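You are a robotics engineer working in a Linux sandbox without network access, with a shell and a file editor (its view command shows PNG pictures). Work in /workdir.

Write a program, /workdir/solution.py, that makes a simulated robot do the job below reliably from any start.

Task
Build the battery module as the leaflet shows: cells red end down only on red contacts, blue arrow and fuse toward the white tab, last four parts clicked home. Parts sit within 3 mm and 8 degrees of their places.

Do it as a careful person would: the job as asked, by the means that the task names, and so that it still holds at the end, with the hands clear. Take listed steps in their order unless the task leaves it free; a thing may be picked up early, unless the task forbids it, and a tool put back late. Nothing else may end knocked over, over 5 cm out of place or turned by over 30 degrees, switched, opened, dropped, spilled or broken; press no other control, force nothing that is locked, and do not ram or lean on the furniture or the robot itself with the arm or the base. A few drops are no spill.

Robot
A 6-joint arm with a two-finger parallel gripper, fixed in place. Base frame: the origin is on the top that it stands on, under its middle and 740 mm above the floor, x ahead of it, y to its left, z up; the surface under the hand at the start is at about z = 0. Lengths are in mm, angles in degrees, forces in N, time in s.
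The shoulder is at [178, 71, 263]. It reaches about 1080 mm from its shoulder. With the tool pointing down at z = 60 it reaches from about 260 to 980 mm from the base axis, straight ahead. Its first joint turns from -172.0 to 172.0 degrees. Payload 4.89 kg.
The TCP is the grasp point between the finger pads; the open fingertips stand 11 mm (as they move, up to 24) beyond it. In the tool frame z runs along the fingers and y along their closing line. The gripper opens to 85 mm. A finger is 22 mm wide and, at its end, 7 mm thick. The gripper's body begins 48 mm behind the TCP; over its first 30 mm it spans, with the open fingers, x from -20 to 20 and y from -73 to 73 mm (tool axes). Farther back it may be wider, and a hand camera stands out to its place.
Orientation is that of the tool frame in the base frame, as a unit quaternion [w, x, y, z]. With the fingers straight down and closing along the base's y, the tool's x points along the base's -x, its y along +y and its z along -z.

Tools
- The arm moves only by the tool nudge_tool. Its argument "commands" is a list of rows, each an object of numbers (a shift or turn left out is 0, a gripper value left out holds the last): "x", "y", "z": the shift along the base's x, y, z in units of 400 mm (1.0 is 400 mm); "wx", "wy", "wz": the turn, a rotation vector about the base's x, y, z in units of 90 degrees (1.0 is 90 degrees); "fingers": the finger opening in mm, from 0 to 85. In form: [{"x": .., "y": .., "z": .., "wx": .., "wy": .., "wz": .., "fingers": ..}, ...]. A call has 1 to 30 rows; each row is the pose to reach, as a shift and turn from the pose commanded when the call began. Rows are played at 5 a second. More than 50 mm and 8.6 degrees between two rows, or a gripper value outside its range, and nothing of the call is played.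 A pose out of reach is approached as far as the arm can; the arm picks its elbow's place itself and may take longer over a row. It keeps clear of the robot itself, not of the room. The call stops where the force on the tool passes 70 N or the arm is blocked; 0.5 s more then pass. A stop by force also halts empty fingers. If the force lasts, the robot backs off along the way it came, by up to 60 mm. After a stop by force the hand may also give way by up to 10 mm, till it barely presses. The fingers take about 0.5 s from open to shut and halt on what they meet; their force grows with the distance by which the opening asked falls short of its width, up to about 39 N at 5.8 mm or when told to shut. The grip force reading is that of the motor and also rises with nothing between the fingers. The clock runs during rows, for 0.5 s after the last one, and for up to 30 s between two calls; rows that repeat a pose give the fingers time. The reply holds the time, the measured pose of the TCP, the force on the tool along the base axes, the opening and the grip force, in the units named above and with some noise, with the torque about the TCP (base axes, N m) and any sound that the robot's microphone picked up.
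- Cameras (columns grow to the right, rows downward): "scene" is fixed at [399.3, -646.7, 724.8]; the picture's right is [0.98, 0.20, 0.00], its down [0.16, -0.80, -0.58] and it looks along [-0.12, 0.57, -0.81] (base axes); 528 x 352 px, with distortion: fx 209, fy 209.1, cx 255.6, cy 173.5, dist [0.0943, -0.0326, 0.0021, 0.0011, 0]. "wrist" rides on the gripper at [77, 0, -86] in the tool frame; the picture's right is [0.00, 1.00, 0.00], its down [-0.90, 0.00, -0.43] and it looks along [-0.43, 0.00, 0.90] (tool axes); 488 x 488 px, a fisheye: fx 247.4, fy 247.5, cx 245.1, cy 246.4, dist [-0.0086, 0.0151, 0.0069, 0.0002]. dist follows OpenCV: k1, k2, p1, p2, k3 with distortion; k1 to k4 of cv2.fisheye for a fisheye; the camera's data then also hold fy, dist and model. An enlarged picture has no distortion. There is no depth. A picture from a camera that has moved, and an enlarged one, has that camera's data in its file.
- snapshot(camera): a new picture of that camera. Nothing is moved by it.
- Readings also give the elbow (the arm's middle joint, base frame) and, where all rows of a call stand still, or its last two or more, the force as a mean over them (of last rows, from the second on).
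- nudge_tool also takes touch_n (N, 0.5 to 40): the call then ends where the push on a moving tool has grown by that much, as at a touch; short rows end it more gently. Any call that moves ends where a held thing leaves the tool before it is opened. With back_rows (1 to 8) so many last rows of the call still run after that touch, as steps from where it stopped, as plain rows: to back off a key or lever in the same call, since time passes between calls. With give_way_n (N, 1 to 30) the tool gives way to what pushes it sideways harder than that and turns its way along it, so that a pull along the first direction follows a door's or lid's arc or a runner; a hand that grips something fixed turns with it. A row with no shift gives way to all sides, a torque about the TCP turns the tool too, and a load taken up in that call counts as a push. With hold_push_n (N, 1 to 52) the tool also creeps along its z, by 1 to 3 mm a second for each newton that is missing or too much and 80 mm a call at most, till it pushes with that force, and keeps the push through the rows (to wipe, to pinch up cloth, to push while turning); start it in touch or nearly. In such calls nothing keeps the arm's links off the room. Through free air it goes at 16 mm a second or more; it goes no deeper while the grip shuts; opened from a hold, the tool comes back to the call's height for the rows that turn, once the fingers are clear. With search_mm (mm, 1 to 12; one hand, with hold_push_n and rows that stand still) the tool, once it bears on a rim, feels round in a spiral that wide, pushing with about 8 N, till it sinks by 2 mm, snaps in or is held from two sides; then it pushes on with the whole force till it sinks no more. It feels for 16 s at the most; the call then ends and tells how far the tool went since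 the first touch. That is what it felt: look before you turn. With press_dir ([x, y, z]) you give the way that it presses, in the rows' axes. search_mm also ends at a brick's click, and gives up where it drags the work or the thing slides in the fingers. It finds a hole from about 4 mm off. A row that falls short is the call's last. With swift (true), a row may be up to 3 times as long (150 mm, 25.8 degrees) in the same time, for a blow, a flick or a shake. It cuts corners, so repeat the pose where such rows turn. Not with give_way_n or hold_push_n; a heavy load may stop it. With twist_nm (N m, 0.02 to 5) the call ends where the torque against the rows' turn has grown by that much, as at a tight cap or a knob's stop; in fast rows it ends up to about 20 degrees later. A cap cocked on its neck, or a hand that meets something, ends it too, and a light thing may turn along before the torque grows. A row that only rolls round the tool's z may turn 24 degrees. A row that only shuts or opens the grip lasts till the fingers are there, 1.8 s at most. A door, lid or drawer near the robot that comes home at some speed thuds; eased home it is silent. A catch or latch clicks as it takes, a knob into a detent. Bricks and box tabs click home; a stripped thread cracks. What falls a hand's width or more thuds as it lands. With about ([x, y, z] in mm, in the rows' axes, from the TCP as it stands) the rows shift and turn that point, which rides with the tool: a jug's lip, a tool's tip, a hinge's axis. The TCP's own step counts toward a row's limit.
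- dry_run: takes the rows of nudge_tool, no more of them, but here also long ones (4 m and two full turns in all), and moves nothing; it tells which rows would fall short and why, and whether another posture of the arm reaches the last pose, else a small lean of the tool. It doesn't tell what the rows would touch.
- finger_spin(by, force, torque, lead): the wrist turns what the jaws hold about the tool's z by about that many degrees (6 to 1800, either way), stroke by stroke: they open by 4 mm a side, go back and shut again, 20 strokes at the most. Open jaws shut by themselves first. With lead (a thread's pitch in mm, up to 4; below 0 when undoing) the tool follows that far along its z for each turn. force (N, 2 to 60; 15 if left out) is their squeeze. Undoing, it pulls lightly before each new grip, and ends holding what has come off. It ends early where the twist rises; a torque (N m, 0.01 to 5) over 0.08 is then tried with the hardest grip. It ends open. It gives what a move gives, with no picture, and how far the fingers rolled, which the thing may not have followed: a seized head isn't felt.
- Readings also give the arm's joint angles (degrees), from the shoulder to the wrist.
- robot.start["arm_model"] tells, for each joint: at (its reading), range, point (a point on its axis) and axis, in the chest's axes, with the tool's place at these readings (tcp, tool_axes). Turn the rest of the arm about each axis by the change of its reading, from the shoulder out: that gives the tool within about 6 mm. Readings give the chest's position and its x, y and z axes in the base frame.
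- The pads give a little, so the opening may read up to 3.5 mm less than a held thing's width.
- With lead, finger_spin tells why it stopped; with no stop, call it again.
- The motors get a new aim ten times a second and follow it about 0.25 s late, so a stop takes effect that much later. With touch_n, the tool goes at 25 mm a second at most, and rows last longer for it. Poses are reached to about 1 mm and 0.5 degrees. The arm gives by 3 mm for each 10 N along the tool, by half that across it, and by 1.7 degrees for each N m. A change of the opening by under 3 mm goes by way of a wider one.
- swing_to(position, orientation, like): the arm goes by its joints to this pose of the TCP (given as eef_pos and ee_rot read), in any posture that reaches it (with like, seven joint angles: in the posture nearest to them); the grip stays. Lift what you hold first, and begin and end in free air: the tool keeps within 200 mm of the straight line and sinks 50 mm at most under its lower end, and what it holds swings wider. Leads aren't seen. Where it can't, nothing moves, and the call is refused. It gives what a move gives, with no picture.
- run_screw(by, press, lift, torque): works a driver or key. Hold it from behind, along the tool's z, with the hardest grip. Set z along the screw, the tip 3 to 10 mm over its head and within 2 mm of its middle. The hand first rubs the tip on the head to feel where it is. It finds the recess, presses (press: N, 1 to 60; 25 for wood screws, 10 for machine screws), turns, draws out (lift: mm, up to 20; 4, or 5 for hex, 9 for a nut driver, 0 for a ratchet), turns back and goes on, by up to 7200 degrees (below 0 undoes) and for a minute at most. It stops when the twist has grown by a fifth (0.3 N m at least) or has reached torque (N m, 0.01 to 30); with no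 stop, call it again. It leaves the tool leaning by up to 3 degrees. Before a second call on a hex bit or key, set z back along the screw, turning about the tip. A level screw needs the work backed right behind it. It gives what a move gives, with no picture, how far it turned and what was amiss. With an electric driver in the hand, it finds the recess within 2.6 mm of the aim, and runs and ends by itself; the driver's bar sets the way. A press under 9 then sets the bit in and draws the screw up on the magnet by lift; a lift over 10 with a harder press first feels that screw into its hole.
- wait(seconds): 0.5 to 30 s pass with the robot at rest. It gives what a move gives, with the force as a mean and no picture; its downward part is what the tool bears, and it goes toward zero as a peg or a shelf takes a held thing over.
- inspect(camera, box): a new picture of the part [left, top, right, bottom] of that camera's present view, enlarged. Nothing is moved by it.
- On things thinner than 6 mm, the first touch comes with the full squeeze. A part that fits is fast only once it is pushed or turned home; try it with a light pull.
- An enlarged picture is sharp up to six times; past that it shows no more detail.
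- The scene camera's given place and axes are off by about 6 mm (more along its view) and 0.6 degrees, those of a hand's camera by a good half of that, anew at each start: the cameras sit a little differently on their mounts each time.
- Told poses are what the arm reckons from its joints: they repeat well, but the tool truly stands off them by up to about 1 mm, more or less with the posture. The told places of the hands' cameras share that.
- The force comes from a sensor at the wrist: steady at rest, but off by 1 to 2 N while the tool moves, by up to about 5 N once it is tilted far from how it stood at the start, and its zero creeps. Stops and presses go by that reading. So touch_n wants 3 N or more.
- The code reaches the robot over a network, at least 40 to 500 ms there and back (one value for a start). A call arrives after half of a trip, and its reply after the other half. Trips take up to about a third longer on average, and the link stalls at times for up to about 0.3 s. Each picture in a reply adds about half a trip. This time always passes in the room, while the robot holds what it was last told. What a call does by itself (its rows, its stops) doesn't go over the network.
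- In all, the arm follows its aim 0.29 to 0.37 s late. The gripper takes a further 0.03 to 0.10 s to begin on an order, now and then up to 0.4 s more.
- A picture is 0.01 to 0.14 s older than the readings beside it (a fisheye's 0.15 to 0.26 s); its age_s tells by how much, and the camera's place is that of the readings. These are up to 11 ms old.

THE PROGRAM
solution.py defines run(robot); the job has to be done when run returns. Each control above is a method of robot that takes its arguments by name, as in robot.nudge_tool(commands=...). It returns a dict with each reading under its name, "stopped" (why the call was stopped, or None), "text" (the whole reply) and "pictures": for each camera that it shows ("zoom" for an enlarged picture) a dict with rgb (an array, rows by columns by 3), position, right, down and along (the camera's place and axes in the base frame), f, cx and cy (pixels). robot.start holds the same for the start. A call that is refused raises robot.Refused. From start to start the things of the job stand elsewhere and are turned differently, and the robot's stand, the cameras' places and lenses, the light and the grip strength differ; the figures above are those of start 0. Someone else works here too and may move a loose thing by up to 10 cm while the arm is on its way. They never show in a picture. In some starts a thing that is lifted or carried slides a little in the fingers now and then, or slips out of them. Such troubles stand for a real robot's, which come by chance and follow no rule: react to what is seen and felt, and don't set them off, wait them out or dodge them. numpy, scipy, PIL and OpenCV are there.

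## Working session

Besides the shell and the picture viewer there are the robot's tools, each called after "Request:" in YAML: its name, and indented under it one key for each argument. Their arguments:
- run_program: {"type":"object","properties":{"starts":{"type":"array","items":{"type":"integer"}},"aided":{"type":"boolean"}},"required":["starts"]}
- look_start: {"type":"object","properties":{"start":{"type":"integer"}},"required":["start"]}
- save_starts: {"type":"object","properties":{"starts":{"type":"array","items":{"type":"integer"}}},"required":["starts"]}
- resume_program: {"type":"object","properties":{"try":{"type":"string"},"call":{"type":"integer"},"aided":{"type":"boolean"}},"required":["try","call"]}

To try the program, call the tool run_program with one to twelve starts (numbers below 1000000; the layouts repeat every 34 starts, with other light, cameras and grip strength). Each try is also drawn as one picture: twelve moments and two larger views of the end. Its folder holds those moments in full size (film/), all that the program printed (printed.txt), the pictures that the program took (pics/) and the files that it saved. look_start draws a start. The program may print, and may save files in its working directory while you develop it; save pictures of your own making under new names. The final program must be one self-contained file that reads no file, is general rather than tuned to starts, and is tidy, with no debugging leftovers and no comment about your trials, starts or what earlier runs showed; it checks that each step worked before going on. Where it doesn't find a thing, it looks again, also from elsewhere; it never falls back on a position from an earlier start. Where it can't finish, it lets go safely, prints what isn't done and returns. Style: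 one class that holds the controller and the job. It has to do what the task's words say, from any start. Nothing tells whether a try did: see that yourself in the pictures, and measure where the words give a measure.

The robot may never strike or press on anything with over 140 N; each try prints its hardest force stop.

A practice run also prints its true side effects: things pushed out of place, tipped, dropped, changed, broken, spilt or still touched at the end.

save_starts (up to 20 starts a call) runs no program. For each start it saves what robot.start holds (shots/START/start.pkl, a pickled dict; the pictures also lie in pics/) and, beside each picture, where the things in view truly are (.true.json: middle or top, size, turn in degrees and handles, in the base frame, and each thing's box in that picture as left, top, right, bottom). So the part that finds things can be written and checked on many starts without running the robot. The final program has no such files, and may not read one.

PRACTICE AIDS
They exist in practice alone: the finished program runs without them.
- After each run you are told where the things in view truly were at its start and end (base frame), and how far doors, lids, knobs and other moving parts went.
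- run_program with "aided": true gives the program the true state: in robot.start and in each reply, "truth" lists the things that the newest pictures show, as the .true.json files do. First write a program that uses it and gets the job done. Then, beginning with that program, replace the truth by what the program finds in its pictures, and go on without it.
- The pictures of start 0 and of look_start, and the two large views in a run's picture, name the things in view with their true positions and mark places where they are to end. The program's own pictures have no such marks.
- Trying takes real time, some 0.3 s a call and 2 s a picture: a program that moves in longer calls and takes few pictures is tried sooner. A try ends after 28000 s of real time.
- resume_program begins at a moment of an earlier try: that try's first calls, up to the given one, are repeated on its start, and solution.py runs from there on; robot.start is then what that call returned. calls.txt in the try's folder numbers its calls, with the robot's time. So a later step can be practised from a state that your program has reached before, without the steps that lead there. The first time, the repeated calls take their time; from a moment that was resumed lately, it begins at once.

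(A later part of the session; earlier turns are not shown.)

```bash
cd /workdir && cat dev/p3_fit.py dev/p4_survey.py
```

```text
# ---------------------------------------------------------------- pictures

def camera_pose(picture):
    axes = np.column_stack([picture["right"], picture["down"], picture["along"]])
    pose = shift(*picture["position"])
    pose[:3, :3] = Rotation.from_matrix(axes).as_matrix()
    return pose


def make_view(picture, mount_error=np.eye(4)):
    return Record(rgb=np.asarray(picture["rgb"]), pose=camera_pose(picture) @ mount_error,
                  focal=np.array([picture["f"], picture.get("fy", picture["f"])]),
                  centre=np.array([picture["cx"], picture["cy"]]),
                  dist=picture.get("dist"), fisheye=picture.get("model") == "fisheye", slopes={},
                  classes={}, screens=[])


def to_pixels(view, points):
    """Pixels of points given in the camera's own frame."""
    side, depth = points[..., :2], points[..., 2:]
    if view.fisheye:
        off = np.linalg.norm(side, axis=-1, keepdims=True)
        angle = np.arctan2(off, depth)
        flat = side / np.maximum(off, 1e-9) * angle * np.polyval([*view.dist[::-1], 1.0], angle ** 2)
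    else:
        flat = side / np.maximum(depth, 1e-3)
        if view.dist is not None:
            square = np.sum(flat ** 2, axis=-1, keepdims=True)
            flat = flat * (1.0 + view.dist[0] * np.minimum(square, 2.0) + view.dist[1] * np.minimum(square, 2.0) ** 2)
    return flat * view.focal + view.centre


def project(view, points):
    return to_pixels(view, carry(inverse(view.pose), points))


def sample(image, pixels):
    """The image's values at the pixels; zero outside of it."""
    flat = np.clip(pixels, -9.0, 9999.0).reshape(-1, 2).astype(np.float32)
    grid = np.zeros((-(-len(flat) // 1000) * 1000, 2), np.float32)
    grid[:len(flat)] = flat
    values = cv2.remap(image, grid.reshape(-1, 1000, 2), None, cv2.INTER_LINEAR)
    return values.reshape(len(grid), -1)[:len(flat)].reshape(pixels.shape[:-1] + image.shape[2:])


def within(view, pixels, margin=3):
    return np.all((pixels > margin) & (pixels < np.array(view.rgb.shape[1::-1]) - 1 - margin), axis=-1)


def slopes(view, blur):
    """The colour structure tensor (xx, xy, yy) of a picture, blurred by so many pixels."""
    blur = round(max(blur, 1.3) * 2) / 2
    if blur not in view.slopes:
        rgb = (view.rgb.astype(np.float32) / 255.0) ** 0.75
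        colours = np.dstack([rgb.mean(axis=2), rgb[..., 0] - rgb[..., 1], rgb[..., 2] - rgb[..., 1]])
        colours = cv2.GaussianBlur(colours, (0, 0), blur) * float(2.5 * np.hypot(blur, 1.0) / 8.0)
        dx, dy = cv2.Sobel(colours, cv2.CV_32F, 1, 0), cv2.Sobel(colours, cv2.CV_32F, 0, 1)
        view.slopes[blur] = np.dstack([(dx * dx).sum(2), (dx * dy).sum(2), (dy * dy).sum(2)]).astype(np.float32)
    return view.slopes[blur]


def contrast(tensor, pixels, normals):
    """The size of the colour step across the given normals, less the step along them."""
    t = sample(tensor, pixels)
    x, y = normals[..., 0], normals[..., 1]
    return np.sqrt(np.maximum((t[..., 0] - t[..., 2]) * (x * x - y * y) + 4 * t[..., 1] * x * y, 0.0))


# ---------------------------------------------------------------- fitting shapes to edges

def blocked(solid, points, eye):
    """Whether the convex solid lies between each point and the eye."""
    start, end = points @ solid.normals.T - solid.offsets + 0.15, solid.normals @ eye - solid.offsets + 0.15
    with np.errstate(divide="ignore", invalid="ignore"):
        cut = start / (start - end)
    enter = np.where(start > 0, np.where(end < 0, cut, np.inf), 0.0).max(axis=1)
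    leave = np.where((start <= 0) & (end > 0), cut, 1.0).min(axis=1)
    return enter < leave


def hidden(points, eye, screens):
    """Whether one of the screens, each a pose and its solids, lies between each point and the eye."""
    covered = np.zeros(len(points), bool)
    for pose, solids in screens:
        back = inverse(pose)
        for solid in solids:
            covered |= blocked(solid, carry(back, points), carry(back, eye))
    return covered


def along_lines(starts, ends, spacing):
    counts = np.maximum(np.round(np.linalg.norm(ends - starts, axis=1) / spacing), 1).astype(int)
    line = np.repeat(np.arange(len(starts)), counts)
    share = np.concatenate([(np.arange(n) + 0.5) / n for n in counts])[:, None]
    return starts[line] + share * (ends - starts)[line], unit(ends - starts)[line]


def visible_edges(shape, eye, screens=()):
    """Points and directions on the shape's edges that the eye sees, all in the shape's frame."""
    starts, ends = [], []
    for solid in shape.solids:
        if solid.drawn:
            facing = solid.normals @ eye > solid.offsets
            sides, top, bottom = facing[:-2], facing[-2], facing[-1]
            corners = sides != np.roll(sides, 1) if solid.round else sides | np.roll(sides, 1)
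            for ring, shown in ((solid.upper, sides | top), (solid.lower, sides | bottom)):
                starts.append(ring[shown])
                ends.append(np.roll(ring, -1, axis=0)[shown])
            if solid.upper[0, 2] - solid.lower[0, 2] > 4:
                starts.append(solid.lower[corners])
                ends.append(solid.upper[corners])
    for mark in shape.marks:
        starts.append(mark)
        ends.append(np.roll(mark, -1, axis=0))
    points, directions = along_lines(np.vstack(starts), np.vstack(ends), shape.spacing)
    seen = ~hidden(points, eye, ((np.eye(4), shape.solids), *screens))
    return points[seen], directions[seen]


def outline(view, shape, pose, screens=()):
    """The shape's edge points in a picture: in its frame, as pixels, their normals, and pixels per mm."""
    back = inverse(pose)
    points, directions = visible_edges(shape, carry(back, spot(view.pose)), [(back @ p, s) for p, s in screens])
    pixels = project(view, carry(pose, points))
    run = project(view, carry(pose, points + 0.1 * directions)) - pixels
    scale = view.focal[0] / np.linalg.norm(carry(pose, [0, 0, shape.height / 2]) - spot(view.pose))
    keep = within(view, pixels) & (np.linalg.norm(run, axis=1) > 0.02 * scale)
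    return points[keep], pixels[keep], unit(run[keep])[:, ::-1] * [1, -1], scale


def nearest_edges(view, pixels, normals, reach, blur):
    """How far along each normal the best edge lies, in pixels, and how clear it is (0 to 1)."""
    steps = np.linspace(-reach, reach, 21)
    profile = contrast(slopes(view, blur), pixels[:, None] + steps[:, None] * normals[:, None], normals[:, None])
    inner = profile[:, 1:-1]
    peaks = (inner >= profile[:, :-2]) & (inner > profile[:, 2:])
    merit = peaks * inner / (inner + 0.08) * np.exp(-(steps[1:-1] / reach) ** 2)
    best, rows = merit.argmax(axis=1) + 1, np.arange(len(pixels))
    low, mid, high = (profile[rows, best + k] for k in (-1, 0, 1))
    fine = np.clip(0.5 * (high - low) / np.maximum(2 * mid - low - high, 1e-6), -0.5, 0.5)
    return steps[best] + fine * (steps[1] - steps[0]), peaks[rows, best - 1] * mid ** 2 / (mid ** 2 + 0.04 ** 2)


def align(views, shape, arrange, spread, reaches, screens=(), start=0.0):
    """Least squares of the shape's edges over some numbers that are zero give or take spread.

    arrange(numbers) gives the shape's pose and the cameras' poses.  Returns the numbers and the
    share of the edge points that have an edge of the picture on them.
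    """
    spread = np.asarray(spread, float)
    free, numbers, support = np.flatnonzero(spread), np.zeros(len(spread)) + start, 0.0
    for reach in reaches:
        pose, cameras = arrange(numbers)
        targets = []
        for view, camera in zip(views, cameras):
            moved = Record(**{**vars(view), "pose": camera})
            points, pixels, normals, scale = outline(moved, shape, pose, [*screens, *view.screens])
            if len(points) < 8:
                return numbers, 0.0
            offset, clear = nearest_edges(view, pixels, normals, max(reach * scale, 3.0), 0.15 * reach * scale)
            targets.append((view, points, pixels + offset[:, None] * normals, normals / scale, clear))

        def misses(trial):
            pose, cameras = arrange(trial)
            return np.concatenate([np.sum((to_pixels(view, carry(inverse(camera) @ pose, points)) - goal) * normals, 1)
                                   for (view, points, goal, normals, _), camera in zip(targets, cameras)])

        clear = np.concatenate([target[4] for target in targets])
        miss = misses(numbers)
        jacobian = np.column_stack([(misses(numbers + 0.01 * np.eye(len(spread))[k]) - miss) / 0.01 for k in free])
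        step, prior = np.zeros(len(free)), np.diag(spread[free] ** -2.0)
        for width in (0.6, 0.4, 0.25, 0.2):
            weight = clear / (1 + ((miss + jacobian @ step) / (width * reach)) ** 2) ** 2 / (0.25 + 0.25 * reach) ** 2
            weighted = jacobian.T * weight
            step = -np.linalg.solve(weighted @ jacobian + prior, weighted @ miss + prior @ numbers[free])
        numbers[free] += step
        support = float(np.mean(clear * (np.abs(miss + jacobian @ step) < 0.45)))
    return numbers, support


def fit(views, shape, guess, spread, frame=None, reaches=(3, 2, 1.2, 0.8, 0.8), screens=()):
    """The pose near the guess that suits the edges best, and its support.

    spread says how far the shape may be shifted and turned along and about the frame's axes.
    """
    frame = shift(*spot(guess)) if frame is None else frame
    held = inverse(frame) @ guess
    cameras = [view.pose for view in views]

    def arrange(numbers):
        return frame @ shift(*numbers[:3]) @ turn(*numbers[3:]) @ held, cameras

    numbers, support = align(views, shape, arrange, spread, reaches, screens)
    return arrange(numbers)[0], support


def painted(view, shape, pose, screens=(), shifts=0.0):
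    """How well the shape's colours show where they belong, from 0 to 1."""
    shares = []
    for colour, points in shape.paint:
        points = carry(pose, points)
        points = points[~hidden(points, spot(view.pose), [(pose, shape.solids), *screens])]
        if len(points):
            shares.append(sample(colour_classes(view)[colour], project(view, points + shifts)).mean(axis=-1))
    return np.mean(shares, axis=0) if shares else 1.0


def likeness(views, shape, pose, shifts, step, screens=()):
    """How well edges and colours suit the shape at each of the shifts from the pose, which lie a step apart."""
    score = np.zeros(len(shifts))
    for view in views:
        points, _, normals, scale = outline(view, shape, pose, [*screens, *view.screens])
        if len(points):
            pixels = project(view, carry(pose, points) + shifts[:, None])
            size = contrast(slopes(view, 0.6 * step * scale), pixels, normals)
            score += np.mean(size / (size + 0.1), axis=1) + 0.3 * painted(view, shape, pose, screens, shifts[:, None])
    return score


def scan(views, shape, poses, span, step, screens=(), heights=(0.0,)):
    """The best of the poses, each tried on a grid of shifts."""
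    ticks = np.arange(-span, span + step / 2, step)
    shifts = np.array(list(itertools.product(ticks, ticks, heights)))
    scores = np.array([likeness(views, shape, pose, shifts, step, screens) for pose in poses])
    number, place = np.unravel_index(scores.argmax(), scores.shape)
    return shift(*shifts[place]) @ poses[number]


def fit_in_hand(view, shape, guess, pivot):
    """The pose and support of a held shape, which may have slid along the pads and swung about the pivot's y."""
    def shown(pose):
        return len(outline(view, shape, pose, view.screens)[0])

    slides = np.array(list(itertools.product(np.arange(-12, 12.1, 0.75), (-0.8, 0.0, 0.8), np.arange(-3, 30.1, 1.5))))
    lengths, swings = np.linalg.norm(slides, axis=1), np.arange(-12, 13, 3)
    swung = [pivot @ turn(y=swing) @ inverse(pivot) @ guess for swing in swings]
    worth = np.minimum(np.array([shown(pose) for pose in swung]) / max(0.8 * shown(guess), 1), 1.0) ** 0.5
    scores = np.array([likeness([view], shape, pose, slides @ pivot[:3, :3].T, 0.75) for pose in swung])
    scores = worth[:, None] * scores - 0.004 * (np.abs(swings)[:, None] + lengths)
    results = []
    for reach, play, charge in ((2.5, 3, 0.0), (np.inf, np.inf, 0.05)):
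        near = np.where((lengths < reach) & (np.abs(swings)[:, None] <= play), scores, -1.0)
        swing, slide = np.unravel_index(near.argmax(), near.shape)
        move = shift(*(pivot[:3, :3] @ slides[slide]))
        pose, support = fit([view], shape, move @ swung[swing], [1, 1, 1, 1, 2, 1], move @ pivot, (1.5, 1.2, 0.8, 0.8))
        results.append((pose, worth[swing] * support - charge))
    return max(results, key=lambda result: result[1])


def fit_freely(views, shape, middle, screens):
    """The pose and support of a shape whose middle is within some 25 mm of this point, however it is turned."""
    fits, centring = [], shift(z=-shape.height / 2)
    for slope in np.arange(0, 181, 22.5):
        yaws = np.linspace(0, 360, max(1, round(20 * np.sin(np.radians(slope)))), endpoint=False)
        guesses = [standing(*middle, yaw) @ turn(y=slope) @ centring for yaw in yaws]
        start = scan(views, shape, guesses, 24, 4, screens, range(-20, 21, 5))
        fits.append(fit(views, shape, start, [6, 6, 6, 12, 12, 12], start @ inverse(centring), (6, 5, 4, 3, 2, 1.2, 0.8, 0.8), screens))
    return max(fits, key=lambda result: result[1] + 0.3 * painted(views[0], shape, result[0], screens))


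def calibrate(views, base):
    """The error of the hand camera's mount and the base's pose, from several close views of its contacts."""
    shape, spread = SHAPES["base"], np.array([4, 4, 4, 0.6, 0.6, 0.6, 9, 9, 5])
    centres, seen = np.array([[*at, CONTACT_Z] for at in POCKETS]), []
    for view in views:
        guesses = [base @ standing(0, 0, z, yaw) for z in (-6, 0, 6) for yaw in (-6, 0, 6)]
        pose, support = fit([view], shape, scan([view], shape, guesses, 21, 3), [5, 5, 6, 1, 1, 5], reaches=(4, 3, 2, 1, 1))
        if support > 0.5:
            seen.append((view, project(view, carry(pose, centres))))

    def arrange(numbers):
        error = shift(*numbers[:3]) @ turn(*numbers[3:6])
        return base @ standing(*numbers[6:8], 0, numbers[8]), error

    def misses(numbers):
        pose, error = arrange(numbers)
        return np.concatenate([(to_pixels(view, carry(inverse(view.pose @ error) @ pose, centres)) - pixels).ravel()
                               for view, pixels in seen] + [numbers / spread])

    def in_views(numbers):
        pose, error = arrange(numbers)
        return pose, [view.pose @ error for view in views]

    numbers, support = align(views, shape, in_views, spread, (2, 1.2, 0.8, 0.8), start=least_squares(misses, 0 * spread).x)
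    return *arrange(numbers), support


# ---------------------------------------------------------------- finding things by their colours

TABLE_RGB = np.array([140.0, 175.0, 200.0], np.float32)
GRID = 3.0


def ramp(value, zero, one):
    return np.clip((value - zero) / (one - zero), 0.0, 1.0)


def table_colour(view):
    pixels = view.rgb.reshape(-1, 3).astype(np.float32)
    r, g, b = pixels.T
    bluish = (b > 1.15 * r) & (g > 1.05 * r) & (b < 1.9 * r) & (g > 60)
    return np.median(pixels[bluish], axis=0) if bluish.mean() > 0.01 else TABLE_RGB


def colour_classes(view):
    """How well each pixel suits each named colour (0 to 1), judged against the table's blue."""
    if view.classes:
        return view.classes
    rgb = cv2.GaussianBlur(view.rgb.astype(np.float32), (0, 0), 0.7) / table_colour(view) * TABLE_RGB + 1.0
    share = rgb / TABLE_RGB
    plain = ((np.ptp(share, axis=2) < 0.12) & (np.abs(share[..., 1] - 1) < 0.35)).astype(np.float32)
    light = (cv2.blur(share[..., 1] * plain, (91, 91)) + 0.02) / (cv2.blur(plain, (91, 91)) + 0.02)
    r, g, b = np.moveaxis(rgb / light[..., None], 2, 0)
    warm, yellow = (r - g) / (r + 20), (g - b) / (r + 20)
    classes = {
        "table": ramp(r / b, 0.84, 0.77) * ramp(r / b, 0.48, 0.58) * ramp(g / b, 1.02, 0.95) * ramp(g, 70, 105),
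        "red": ramp(warm, 0.08, 0.25) * ramp(yellow, 0.2, 0.1),
        "orange": ramp(warm + yellow, 0.14, 0.22) * ramp(warm, 0.0, 0.05) * ramp(yellow, 0.06, 0.13) * ramp(yellow, 0.5, 0.4),
        "green": ramp((g - r) / (g + 10), 0.14, 0.26) * ramp((g - b) / (g + 10), -0.02, 0.08),
        "blue": ramp((b - g) / (b + 20), 0.18, 0.3) * ramp(b, 70, 110),
        "pale": ramp(r / b, 0.78, 0.9) * ramp(r / g, 1.25, 1.12) * ramp(g, 120, 160),
        "white": ramp(r / b, 0.78, 0.88) * ramp(r / g, 1.25, 1.12) * ramp(g, 175, 200),
        "dark": ramp(np.maximum(np.maximum(r, g), b), 150, 105) * ramp(g / b, 1.3, 1.1),
        "black": ramp(np.maximum(np.maximum(r, g), b), 62, 38)}
    classes["cell"] = np.maximum(classes["red"], classes["green"])
    classes["light"] = 1 - classes["dark"]
    classes["open"] = np.maximum(classes["table"], 0.6 * classes["pale"])
    classes["taken"] = 1 - classes["table"]
    classes["bare"] = 1 - classes["green"]
    view.classes.update({name: values.astype(np.float32) for name, values in classes.items()})
    return view.classes


def silhouette(view, pose, solids, grow=2):
    """The pixels that the solids cover."""
    mask = np.zeros(view.rgb.shape[:2], np.uint8)
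    for solid in solids:
        rims = np.stack([solid.lower, solid.upper])
        if not solid.round:
            rims = np.concatenate([rims + share * (np.roll(rims, 1, axis=1) - rims) for share in np.arange(8) / 8], axis=1)
        levels = np.linspace(rims[0], rims[1], 2 + int(solid.half[2] / 25))
        local = carry(inverse(view.pose) @ pose, levels)
        for slab in np.concatenate([local[:-1], local[1:]], axis=1):
            slab = slab[unit(slab)[:, 2] > (-0.2 if view.fisheye else 0.2)]
            if len(slab) > 2:
                cv2.fillConvexPoly(mask, cv2.convexHull(np.round(to_pixels(view, slab)).astype(np.int32)), 1)
    return cv2.dilate(mask, np.ones((2 * grow + 1,) * 2, np.uint8)) > 0


def make_chart(views, frame, half):
    """A level grid round the frame's origin, on which the views' colours are laid at any height."""
    xs, ys = (np.arange(-(size // GRID), size // GRID + 1) * GRID for size in half)
    x, y = np.meshgrid(xs, ys, indexing="ij")
    layers = []
    for view in views:
        rows, columns = np.indices(view.rgb.shape[:2])
        clear = np.hypot(columns - view.centre[0], rows - view.centre[1]) < (1.08 if view.fisheye else 9) * view.focal[0]
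        layers.append(Record(view=view, clear=clear.astype(np.float32), pixels={}))
        for pose, solids in view.screens:
            layers[-1].clear[silhouette(view, pose, solids, 3)] = 0
    return Record(layers=layers, frame=frame, points=carry(frame, np.dstack([x, y, 0 * x])), maps={})


def hide(chart, pose, solids):
    """Leaves out what the solids cover in the chart's pictures."""
    for layer in chart.layers:
        layer.clear[silhouette(layer.view, pose, solids)] = 0
    chart.maps.clear()


def chart_map(chart, colour, z):
    """The colour's mean over the views at that height, and how well each place is seen."""
    if (colour, z) not in chart.maps:
        total = weights = 0.0
        for layer in chart.layers:
            if z not in layer.pixels:
                points = chart.points + [0, 0, z]
                steep = -unit(points - spot(layer.view.pose))[..., 2]
                layer.pixels[z] = project(layer.view, points).astype(np.float32), np.maximum(steep, 0) ** 4
            pixels, steep = layer.pixels[z]
            weight = steep * cv2.remap(layer.clear, pixels, None, cv2.INTER_LINEAR)
            total = total + weight * cv2.remap(colour_classes(layer.view)[colour], pixels, None, cv2.INTER_LINEAR)
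            weights = weights + weight
        seen = ramp(weights, 0.0, 0.04)
        chart.maps[colour, z] = np.dstack([seen * total / (weights + 1e-6), seen]).astype(np.float32)
    return chart.maps[colour, z]


def patch(x0, x1, y0, y1):
    return np.array([(x, y) for x in np.arange(x0, x1 + 0.1, 1.5) for y in np.arange(y0, y1 + 0.1, 1.5)])


def ring(inner, outer, at=(0, 0)):
    points = patch(-outer, outer, -outer, outer)
    radius = np.linalg.norm(points, axis=1)
    return points[(radius >= inner) & (radius <= outer)] + at


def matches(chart, pattern, count, least=0.2):
    """The best places of a pattern of colours on the chart, as (score, pose), best first."""
    best, yaws = np.zeros(chart.points.shape[:2]), np.zeros(chart.points.shape[:2])
    for yaw in pattern.yaws:
        score = 1.0
        for colour, z, points, enough in pattern.patches:
            cells = np.round(points @ turn(z=yaw)[:2, :2].T / GRID).astype(int)
            reach = np.abs(cells).max()
            kernel = np.zeros((2 * reach + 1,) * 2, np.float32)
            np.add.at(kernel, tuple((cells + reach).T), 1.0 / len(cells))
            mean = cv2.filter2D(chart_map(chart, colour, z), -1, kernel, borderType=cv2.BORDER_CONSTANT)
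            value = mean[..., 0] / np.maximum(mean[..., 1], 0.5)
            score = score * (np.minimum(value / enough, 1.0) * 0.9 + 0.1 * value)
        yaws[score > best] = yaw
        best = np.maximum(best, score)
    best[np.linalg.norm(chart.points[..., :2] - SHOULDER[:2], axis=-1) < 170] = 0
    found = []
    while len(found) < count and best.max() > least:
        at = np.unravel_index(best.argmax(), best.shape)
        found.append((float(best[at]), standing(*chart.points[at][:2], 0, bearing(chart.frame[:3, 0]) + yaws[at])))
        best[np.linalg.norm(chart.points - chart.points[at], axis=-1) < pattern.spacing] = 0
    return found


def frame_of(half_x, half_y, inner, outer):
    """A rectangular band from inner to outer beyond the given half sizes."""
    points = patch(-half_x - outer, half_x + outer, -half_y - outer, half_y + outer)
    return points[np.max(np.abs(points) - [half_x, half_y], axis=1) >= inner]


def pattern_of(kind, spacing, *patches, yaws=(0,), rest=UP):
    """patches are (colour, height, points, the share of them that is enough); rest is how the thing lies there."""
    return Record(kind=kind, spacing=spacing, patches=patches, yaws=yaws, rest=rest)


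BASE_PATTERN = pattern_of(
    "fixture", 80, ("red", 16, np.vstack([ring(0, 8, at) for at in POCKETS[:6:2]]), 0.9),
    ("orange", 16, np.vstack([ring(0, 5, polar(52, a)) for a in (90, 180, 270)]), 0.8),
    ("white", 9, np.vstack([ring(0, 14, polar(72, a)) for a in (45, 135, 225, 315)]), 0.8), yaws=range(0, 360, 10))
PATTERNS = [
    pattern_of("case", 80, ("black", 130, ring(0, 36), 0.8), ("dark", 68, ring(0, 40), 0.95), ("dark", 9, ring(0, 40), 0.95),
               ("light", 130, ring(50, 58), 0.6), ("open", 0, ring(50, 70), 0.3)),
    pattern_of("leaflet", 200, ("pale", 0, patch(-16, -4, -204, 204), 0.95), ("table", 0, patch(4, 16, -204, 204), 0.95),
               ("pale", 0, np.vstack([patch(-24, -4, *ends) for ends in ((-206, -186), (186, 206))]), 0.8),
               ("table", 0, np.vstack([patch(-16, 0, *ends) for ends in ((-240, -220), (220, 240))]), 0.7),
               yaws=range(-30, 31, 2)),
    pattern_of("cell", 24, ("red", 68, ring(6, 11), 0.8), ("cell", 45, ring(6, 10), 0.8), ("cell", 16, ring(6, 10), 0.6)),
    pattern_of("cell", 24, ("green", 16, patch(-29, 13, -9, 9), 0.85), ("red", 16, patch(21, 30, -9, 9), 0.7),
               ("bare", 16, np.vstack([patch(-29, 13, *ends) for ends in ((-22, -17), (17, 22))]), 0.9),
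               yaws=range(0, 360, 15), rest=SIDE),
    pattern_of("board", 70, ("green", 9, ring(0, 36), 0.55), ("green", 9, ring(28, 36), 0.6), ("bare", 9, ring(46, 54), 0.9)),
    pattern_of("cell", 24, ("pale", 68, ring(0, 8), 0.7), ("green", 24, ring(0, 10), 0.3), ("cell", 9, ring(0, 10), 0.3),
               ("bare", 68, ring(18, 22), 0.7), rest=DOWN),
    pattern_of("fuse", 24, ("orange", 9, ring(0, 10), 0.8), rest=SIDE),
    pattern_of("cap", 24, ("blue", 16, ring(0, 10), 0.8), ("open", 9, ring(22, 30), 0.6)),
    pattern_of("bus plate", 70, ("white", 9, ring(14, 37), 0.85), ("table", 9, ring(46, 54), 0.8)),
    pattern_of("lid", 80, ("dark", 9, ring(0, 39), 0.95), ("open", 9, ring(49, 58), 0.85)),
    pattern_of("rack", 100, ("pale", 9, frame_of(105, 55, -12, -3), 0.85), ("table", 0, frame_of(105, 55, 5, 14), 0.9),
               yaws=range(0, 180, 6)),
    pattern_of("fuse block", 40, ("white", 9, frame_of(25, 20, -12, -3), 0.85), ("table", 0, frame_of(25, 20, 6, 12), 0.85),
               yaws=range(0, 180, 15)),
    pattern_of("rest", 40, ("dark", 9, np.vstack([patch(x - 1.5, x + 1.5, -27, 27) for x in (-20, 20)]), 0.85),
               ("table", 0, np.vstack([patch(-9, 9, *ends) for ends in ((-27, -12), (12, 27))]), 0.8), yaws=range(0, 180, 15)),
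    pattern_of("sleeve", 30, ("dark", 24, ring(0, 5), 0.6), ("light", 24, ring(12, 15), 0.8),
               ("pale", 24, ring(11, 14), 0.25), ("table", 9, ring(24, 32), 0.8)),
]
FALLEN = [
    pattern_of("case", 80, ("dark", 68, patch(-60, 60, -27, 27), 0.85), ("dark", 45, patch(-60, 60, -36, 36), 0.85),
               ("light", 68, frame_of(68, 43, 12, 24), 0.7), yaws=range(0, 180, 15), rest=SIDE),
    pattern_of("sleeve", 30, ("taken", 24, ring(0, 11), 0.9), ("table", 9, ring(27, 35), 0.8), rest=SIDE)]
STRAY_COLOURS = {"cell": "green", "fuse": "orange", "cap": "blue"}


def thing_at(kind, pose, pattern=None, floor=0.0):
    """pattern is what it was found by; floor is the height of what it rests on."""
    return Record(kind=kind, pose=pose, solids=SHAPES[kind].solids, pattern=pattern, floor=floor)


def find_things(chart, wanted, least=0.6, patterns=PATTERNS):
    """Up to so many things of each kind.  Each one that is found is hidden from the search for the next."""
    things = []
    for pattern in patterns:
        count = wanted.get(pattern.kind, 0) - sum(thing.kind == pattern.kind for thing in things)
        if pattern.kind == "bus plate":
            hide(chart, chart.frame, SHAPES["fixture"].solids)
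        for score, place in matches(chart, pattern, count, least) if count > 0 else ():
            things.append(thing_at(pattern.kind, place @ resting(pattern.kind, pattern.rest), pattern))
            things[-1].score = score  #DBG
            hide(chart, things[-1].pose, things[-1].solids)
    return things


def find_stray(chart, kind, known):
    """A part of this kind where its colour shows best outside of the known things, at any height; or None."""
    best, stray = 0.7, None
    for z in range(9, 140, 10):
        mean = cv2.blur(chart_map(chart, STRAY_COLOURS[kind], z), (5, 5))
        shares = mean[..., 0] / np.maximum(mean[..., 1], 0.5)
        points, shares = chart.points[shares > best] + [0, 0, z], shares[shares > best]
        for thing in known:
            shares *= distance(thing.solids, carry(inverse(thing.pose), points)) > 6
        if shares.any():
            best, point = shares.max(), points[shares.argmax()]
            floor = max(z - LYING[kind][0], 1.0)
            stray = thing_at(kind, standing(*point[:2], floor) @ resting(kind, SIDE), floor=floor)
            print('DBG stray', kind, point, best)  #DBG
    return stray
```

```bash
cd /workdir && cat dev/p5_arm.py dev/hooks.py
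```

```text
# ---------------------------------------------------------------- the arm and the hand, as balls

SHOULDER = np.array([60.0, 0.0, 263.0])
UPPER_ARM, FOREARM, WRIST_SIDE, WRIST_LINK, TOOL_LENGTH = 425.0, 392.0, 134.0, 100.0, 242.0
ROLL_LIMIT = 170.0
STAND = [block(-130, 152, -220, 146, 68, 100), disc(75, 100, 335, SHOULDER[:2]), disc(28, 100, 1200, (-82, -170))]
OPEN = 85.0


def tip_length(opening):
    """How far the fingertips stand beyond the TCP."""
    return float(np.interp(opening, [0, 14, 26, 40, 60, 85], [24.1, 24.4, 23.9, 22.6, 18.8, 10.7]))


def finger_solids(opening):
    tip, inner = tip_length(opening), max(opening, 0.0) / 2
    parts = ((11.5, inner - 0.3, inner + 9, tip - 38, tip + 0.5), (14, inner + 3, inner + 32, tip - 60, tip - 24))
    return [block(-w, w, *sorted((side * y0, side * y1)), z0, z1) for w, y0, y1, z0, z1 in parts for side in (1, -1)] \
        + [block(-21, 21, -74, 74, -150, -47)]


def hand_balls(opening):
    """Rows of x, y, z, radius and the room that the ball should have, in the tool's frame."""
    tip, inner = tip_length(opening), opening / 2
    finger = [(x, inner + 3.6, tip - back, 3.6, 3) for x in (-7.6, 0, 7.6) for back in (3.6, 12, 20)]
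    finger += [(x, inner + 8, tip - 30, 8, 4) for x in (-5, 5)]
    finger += [(0, inner + 18, tip - 46, 14, 5), (0, inner / 2 + 38, -64, 16, 8), (0, inner / 3 + 10, -58, 20, 8)]
    body = [(0, 0, z, 40, 12) for z in (-100, -130, -165, -200)]
    cameras = [(84, 0, -98, 23, 12), (55, 0, -110, 14, 12), (-52, 0, -90, 26, 12)]
    return np.array(finger + [(x, -y, z, r, room) for x, y, z, r, room in finger] + body + cameras, float)


def grip_of(frame, at, yaw, lean, spare):
    """The tool's pose for a pinch on a part that rests in frame.

    Where the floor keeps leaning tips short of the point, the hand goes on till the pads' low corners are beside it.
    """
    slant = np.radians(abs(lean))
    depth = min(at.depth, (at.point[2] - at.floor - 11.0 * np.sin(slant)) / np.cos(slant))
    onward = shift(*polar(2.0 * max(-depth, 0.0) * np.sign(lean), yaw))
    pose = frame @ onward @ hand(*at.point, yaw, lean) @ shift(z=depth - tip_length(at.width))
    return Record(pose=pose, at=at, lean=lean, opening=at.width + spare,
                  pivot=shift(*carry(inverse(pose) @ frame, at.point)))


def along_pads(move, pivot):
    """What is left of a move of a held part, as the pads only let it slide along them and swing about the pivot's y."""
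    local = inverse(pivot) @ move @ pivot
    return pivot @ shift(local[0, 3], 0, local[2, 3]) @ turn(y=rotation_vector(local)[1]) @ inverse(pivot)


def holds(grip, gap):
    """Whether fingers that read this gap have the part between them."""
    vague = 0.0 if grip.at.builds else 6.0
    return max(grip.at.width - 4.5 - vague, grip.at.width / 3) < gap < grip.at.width + 2.5 + vague


def grips_of(kind, pose):
    frame = footing(kind, pose)
    grips = [grip_of(frame, at, yaw, lean, spare) for at in PINCHES.get((kind, rest_of(pose)), ())
             for yaw in at.yaws for lean in at.leans for spare in at.spares]
    if (kind, rest_of(pose)) == ("case", SIDE):
        return [grip for grip in grips if grip.at.point[0] * grip.pose[:3, 2] @ frame[:3, 0] < 0]
    return grips


def posture(poses):
    """For a stack of tool poses: whether the arm reaches each, the last joint's angle and the links' balls."""
    ahead = poses[:, :3, 2]
    wrist = poses[:, :3, 3] - TOOL_LENGTH * ahead
    out = wrist - SHOULDER
    radius = np.hypot(out[:, 0], out[:, 1])
    swing = np.arctan2(out[:, 1], out[:, 0]) - np.arcsin(np.minimum(WRIST_SIDE / np.maximum(radius, 1.0), 1.0))
    side = np.column_stack([-np.sin(swing), np.cos(swing), np.zeros(len(poses))])
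    link = unit(np.cross(ahead, side))
    bend = wrist - WRIST_LINK * link
    chord = bend - WRIST_SIDE * side - SHOULDER
    span = np.linalg.norm(chord, axis=1, keepdims=True)
    along = (UPPER_ARM ** 2 - FOREARM ** 2 + span ** 2) / (2 * span)
    across = np.sqrt(np.maximum(UPPER_ARM ** 2 - along ** 2, 0.0))
    elbow = SHOULDER + along * unit(chord) + across * np.cross(unit(chord), side)
    facing = -poses[:, :3, 0]
    roll = np.degrees(np.arctan2(-np.sum(np.cross(facing, link) * ahead, axis=1), np.sum(facing * link, axis=1)))
    reached = (span[:, 0] > 170) & (span[:, 0] < UPPER_ARM + FOREARM - 8) & (radius > WRIST_SIDE + 60)
    centres = [wrist, wrist - 50 * link, bend, bend - 65 * side, bend - 130 * side]
    centres += [elbow + share * (SHOULDER + chord - elbow) for share in np.linspace(0, 0.85, 6)]
    radii = [52, 46, 52, 50, 56] + [60] + [46] * 5
    return reached & (np.abs(roll) < ROLL_LIMIT), roll, np.stack(centres, axis=1), np.array(radii, float)


def within_reach(pose):
    """The pose, drawn in toward the shoulder as far as the arm's length asks."""
    inward = np.append(unit(SHOULDER[:2] - pose[:2, 3]), 0.0)
    options = [pose] + [shift(*(inward * length)) @ pose for length in range(15, 150, 15)]
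    return options[np.argmax(posture(np.array(options))[0])]


def leaning(pose):
    """A tool pose as the rotation vector that leans it from straight down, and its yaw before that."""
    lean = unit(np.cross([0.0, 0.0, -1.0], pose[:3, 2])) * (180.0 - tilt(pose))
    return lean, bearing(-(turn(*-lean) @ pose)[:3, 0])


def straight(start, goal, step=45.0, step_turn=8.0):
    """The poses after start on the direct way to the goal."""
    move, twist = spot(goal) - spot(start), rotation_vector(goal @ inverse(start))
    count = max(1, int(np.ceil(max(np.linalg.norm(move) / step, np.linalg.norm(twist) / step_turn))))
    poses = []
    for share in np.arange(1, count + 1) / count:
        poses.append(turn(*(twist * share)) @ start)
        poses[-1][:3, 3] = spot(start) + move * share
    return poses


def joined(corners, step=45.0):
    """The poses after the first corner on the direct ways from each to the next."""
    return [pose for start, goal in zip(corners, corners[1:]) for pose in straight(start, goal, step)]


def way_up(pose, height, slant):
    """The corners of a way from the pose up to that height: back along the fingers by up to slant, then straight up."""
    corners = [pose]
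    if height > pose[2, 3]:
        corners.append(pose @ shift(z=-min((pose[2, 3] - height) / min(pose[2, 2], -0.5), slant)))
        if height > corners[-1][2, 3] + 1:
            corners.append(shift(z=height - corners[-1][2, 3]) @ corners[-1])
        corners[-1] = within_reach(corners[-1])
    return corners


def swing_round(start, goal, bulge):
    """The poses after start on a way round the first joint that keeps the last joint within its range."""
    ends = []
    for pose, roll in zip((start, goal), posture(np.array([start, goal]))[1]):
        out, (lean, yaw) = spot(pose) - SHOULDER, leaning(pose)
        azimuth = bearing(out)
        plain_yaw = azimuth - 15.0 - roll
        ends.append(np.array([np.hypot(out[0], out[1]), azimuth, pose[2, 3], plain_yaw + wrap(yaw - plain_yaw), *lean]))
    change = ends[1] - ends[0]
    length = np.linalg.norm([abs(change[0]) + 3 * bulge, np.radians(change[1]) * (max(ends[0][0], ends[1][0]) + bulge),
                             change[2]])
    count = max(1, int(np.ceil(max(length / 45.0, np.linalg.norm(change[3:]) / 7.5))))
    poses = []
    for share in np.arange(1, count + 1) / count:
        radius, azimuth, z, yaw, *lean = ends[0] + change * share
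        place = SHOULDER[:2] + polar(radius + bulge * np.sin(np.pi * share), azimuth)
        poses.append(shift(*place, z) @ turn(*lean) @ hand(0, 0, 0, yaw))
    return poses


def rows_between(start, poses):
    """The rows of nudge_tool for these poses, with the turn carried on past half a circle."""
    rows, before = [], np.zeros(3)
    for pose in poses:
        twist = rotation_vector(pose @ inverse(start))
        before = min(twist, twist - 360.0 * unit(twist), key=lambda option: np.linalg.norm(option - before))
        values = np.append((spot(pose) - spot(start)) / 400.0, before / 90.0)
        rows.append(dict(zip(("x", "y", "z", "wx", "wy", "wz"), map(float, values))))
    return rows


# ---------------------------------------------------------------- the job

def step_of(kind, on, at, entry, slack, rest=UP, clear=0.0, click=0.0):
    """The part goes to at in the frame of the part named on.

    It is felt in from entry above that, and is past all that it can catch on at slack.  The hand lets go
    at clear above it at the latest.  click is the hardest push for a part that snaps in.
    """
    return Record(kind=kind, on=on, at=at, entry=entry, slack=slack, rest=rest, clear=clear, click=click)


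STEPS = [step_of("cell", "base", (*POCKETS[k], CONTACT_Z), 24, 2.5) for k in (1, 3, 5)] \
    + [step_of("cell", "base", (*POCKETS[k], CONTACT_Z), 70, 2.5, DOWN, clear=18) for k in (0, 2, 4)] \
    + [step_of("cell", "base", (*POCKETS[6], CONTACT_Z), 70, 2.5, clear=18),
       step_of("bus plate", "base", (0, 0, CONTACT_Z + 56.5), 13, 2.8),
       step_of("sleeve", "bus plate", (0, 0, 12), 47, 4),
       step_of("board", "bus plate", (0, 0, 38), 21, 4),
       step_of("cap", "board", (0, 0, 2.5), 18, 5, click=26),
       step_of("fuse", "board", (25, 0, 4.3), 16, 8, clear=5, click=14),
       step_of("case", "base", (0, 0, RIM_Z), 133, 4, click=26),
       step_of("lid", "case", (0, 0, 129.5), 14, 4, clear=14, click=26)]
PRESS_POINTS = {"cap": (0, 0, 18), "fuse": (0, 0, 33), "case": (0, 42, 136), "lid": (0, 0, 14)}
SIDE_STEPS = [polar(1.2, way) for way in (0, 180, 90, 270)] + [polar(2.3, way) for way in (0, 180, 90, 270, 45, 225, 135, 315)]
FURNITURE = ("leaflet", "rack", "rest", "fuse block")
LOOKOUTS = [(50, 240), (50, 0), (50, -240), (190, 130), (190, -130), (-70, 130), (-70, -130), (50, 430), (50, -430)]
CHART_SIZE = (420, 630)
HOVER, LIFT, TRIES = 45.0, 18.0, 12


# ---- development hooks (not part of the final program)
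import pickle, time
np.set_printoptions(precision=1, suppress=True, linewidth=200)
_N = [0]; _T = [0]
_TR = [[]]
_ask = ModuleBuilder.ask
def _as(self, control, **arguments):
    r = _ask(self, control, **arguments)
    if control in ('inspect', 'snapshot'):
        _TR[0] = r.get('truth') or []
    return r
ModuleBuilder.ask = _as
def _true(kind, c, tight):
    ts = [t for t in _TR[0] if kind.split()[-1] == t['name'].split()[-1]]
    if not ts:
        return ''
    t = min(ts, key=lambda t: np.linalg.norm(np.array(t['centre']) - c))
    return f"| true-est {np.array(t['centre']) - c} tilt {t['tilt']} yaw {t['yaw']}"
def _debug(self, what, kind, views, pose, support, screens, *more):
    _N[0] += 1
    shape = SHAPES[kind]
    v = views[-1]
    a = v.rgb.copy()
    for u in outline(v, shape, pose, [*screens, *v.screens])[1]:
        cv2.circle(a, (int(round(u[0] * 16)), int(round(u[1] * 16))), 14, (255, 255, 0), -1, cv2.LINE_AA, 4)
    cv2.putText(a, f'{_N[0]} {what} {kind} {support:.2f}', (4, 18), 0, 0.6, (255, 0, 255), 2)
    cv2.imwrite(f'd{_N[0]:03d}.jpg', a[:, :, ::-1])
    if what != 'locate' or len(views) > 1 or support < 0.6: pickle.dump(dict(what=what, kind=kind, views=[{k: x for k, x in vars(w).items() if k not in ('slopes', 'classes')} for w in views], pose=pose, screens=screens, tool=self.tool,
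                     held=self.held), open(f'd{_N[0]:03d}.pkl', 'wb'))
    c = carry(pose, [0, 0, shape.height / 2])
    print(f'DBG {_N[0]} t{self.reading["time"]:.0f} {what} {kind} {support:.2f}', c, 'tilt', round(tilt(pose), 1), *more, _true(kind, c, 0))
ModuleBuilder.debug = _debug
_squeeze = ModuleBuilder.squeeze
def _sq(self, thing, grip):
    _squeeze(self, thing, grip)
    print('DBG squeeze gap', self.gap, 'F', self.force, 'off', spot(inverse(self.tool) @ grip.pose))
ModuleBuilder.squeeze = _sq
_play = ModuleBuilder.play
def _pl(self, poses, **options):
    try:
        return _play(self, poses, **options)
    finally:
        t = self.reading['text']; _T[0] = self.reading['time']
        if (self.reading['stopped'] and 'touch_n' not in options) or 'out of reach' in t:
            print('DBG reply', self.reading['time'], spot(self.tool), self.force, self.gap, extra(self.reading))
ModuleBuilder.play = _pl
import builtins
_log = open('log.txt', 'w')
def print(*a):
    builtins.print(*a, file=_log, flush=True)
    if not str(a[0]).startswith('DBG'):
        builtins.print(*a, '@', _T[0])
_build = ModuleBuilder.build
def _bd(self):
    state = {k: v for k, v in vars(self).items() if k not in ('robot', 'reading', 'chart', 'lens')}
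    if not self.failures:
        pickle.dump(state, open(f'state{len(self.built):02d}.pkl', 'wb'))
    print('DBG STEP', len(self.built), self.steps[0].kind, 't', self.reading['time'])
    return _build(self)
ModuleBuilder.build = _bd
KNOWN = ('time', 'eef_pos', 'ee_rot', 'wrist_', 'finger_gap', 'gripper_force', 'joint angles', 'elbow', 'chest', 'joints allow', 'mean force')
def extra(reading):
    return [l[:110] for l in reading['text'].split('\n') if not l.startswith(KNOWN)]
def truth(self, *names):
    r = self.robot.snapshot(camera='scene')
    print('DBG truth', [(t['name'].split()[-1], *map(int, t['centre']), int(t['yaw']), t['tilt']) for t in r.get('truth', []) if any(n in t['name'] for n in names)])
```

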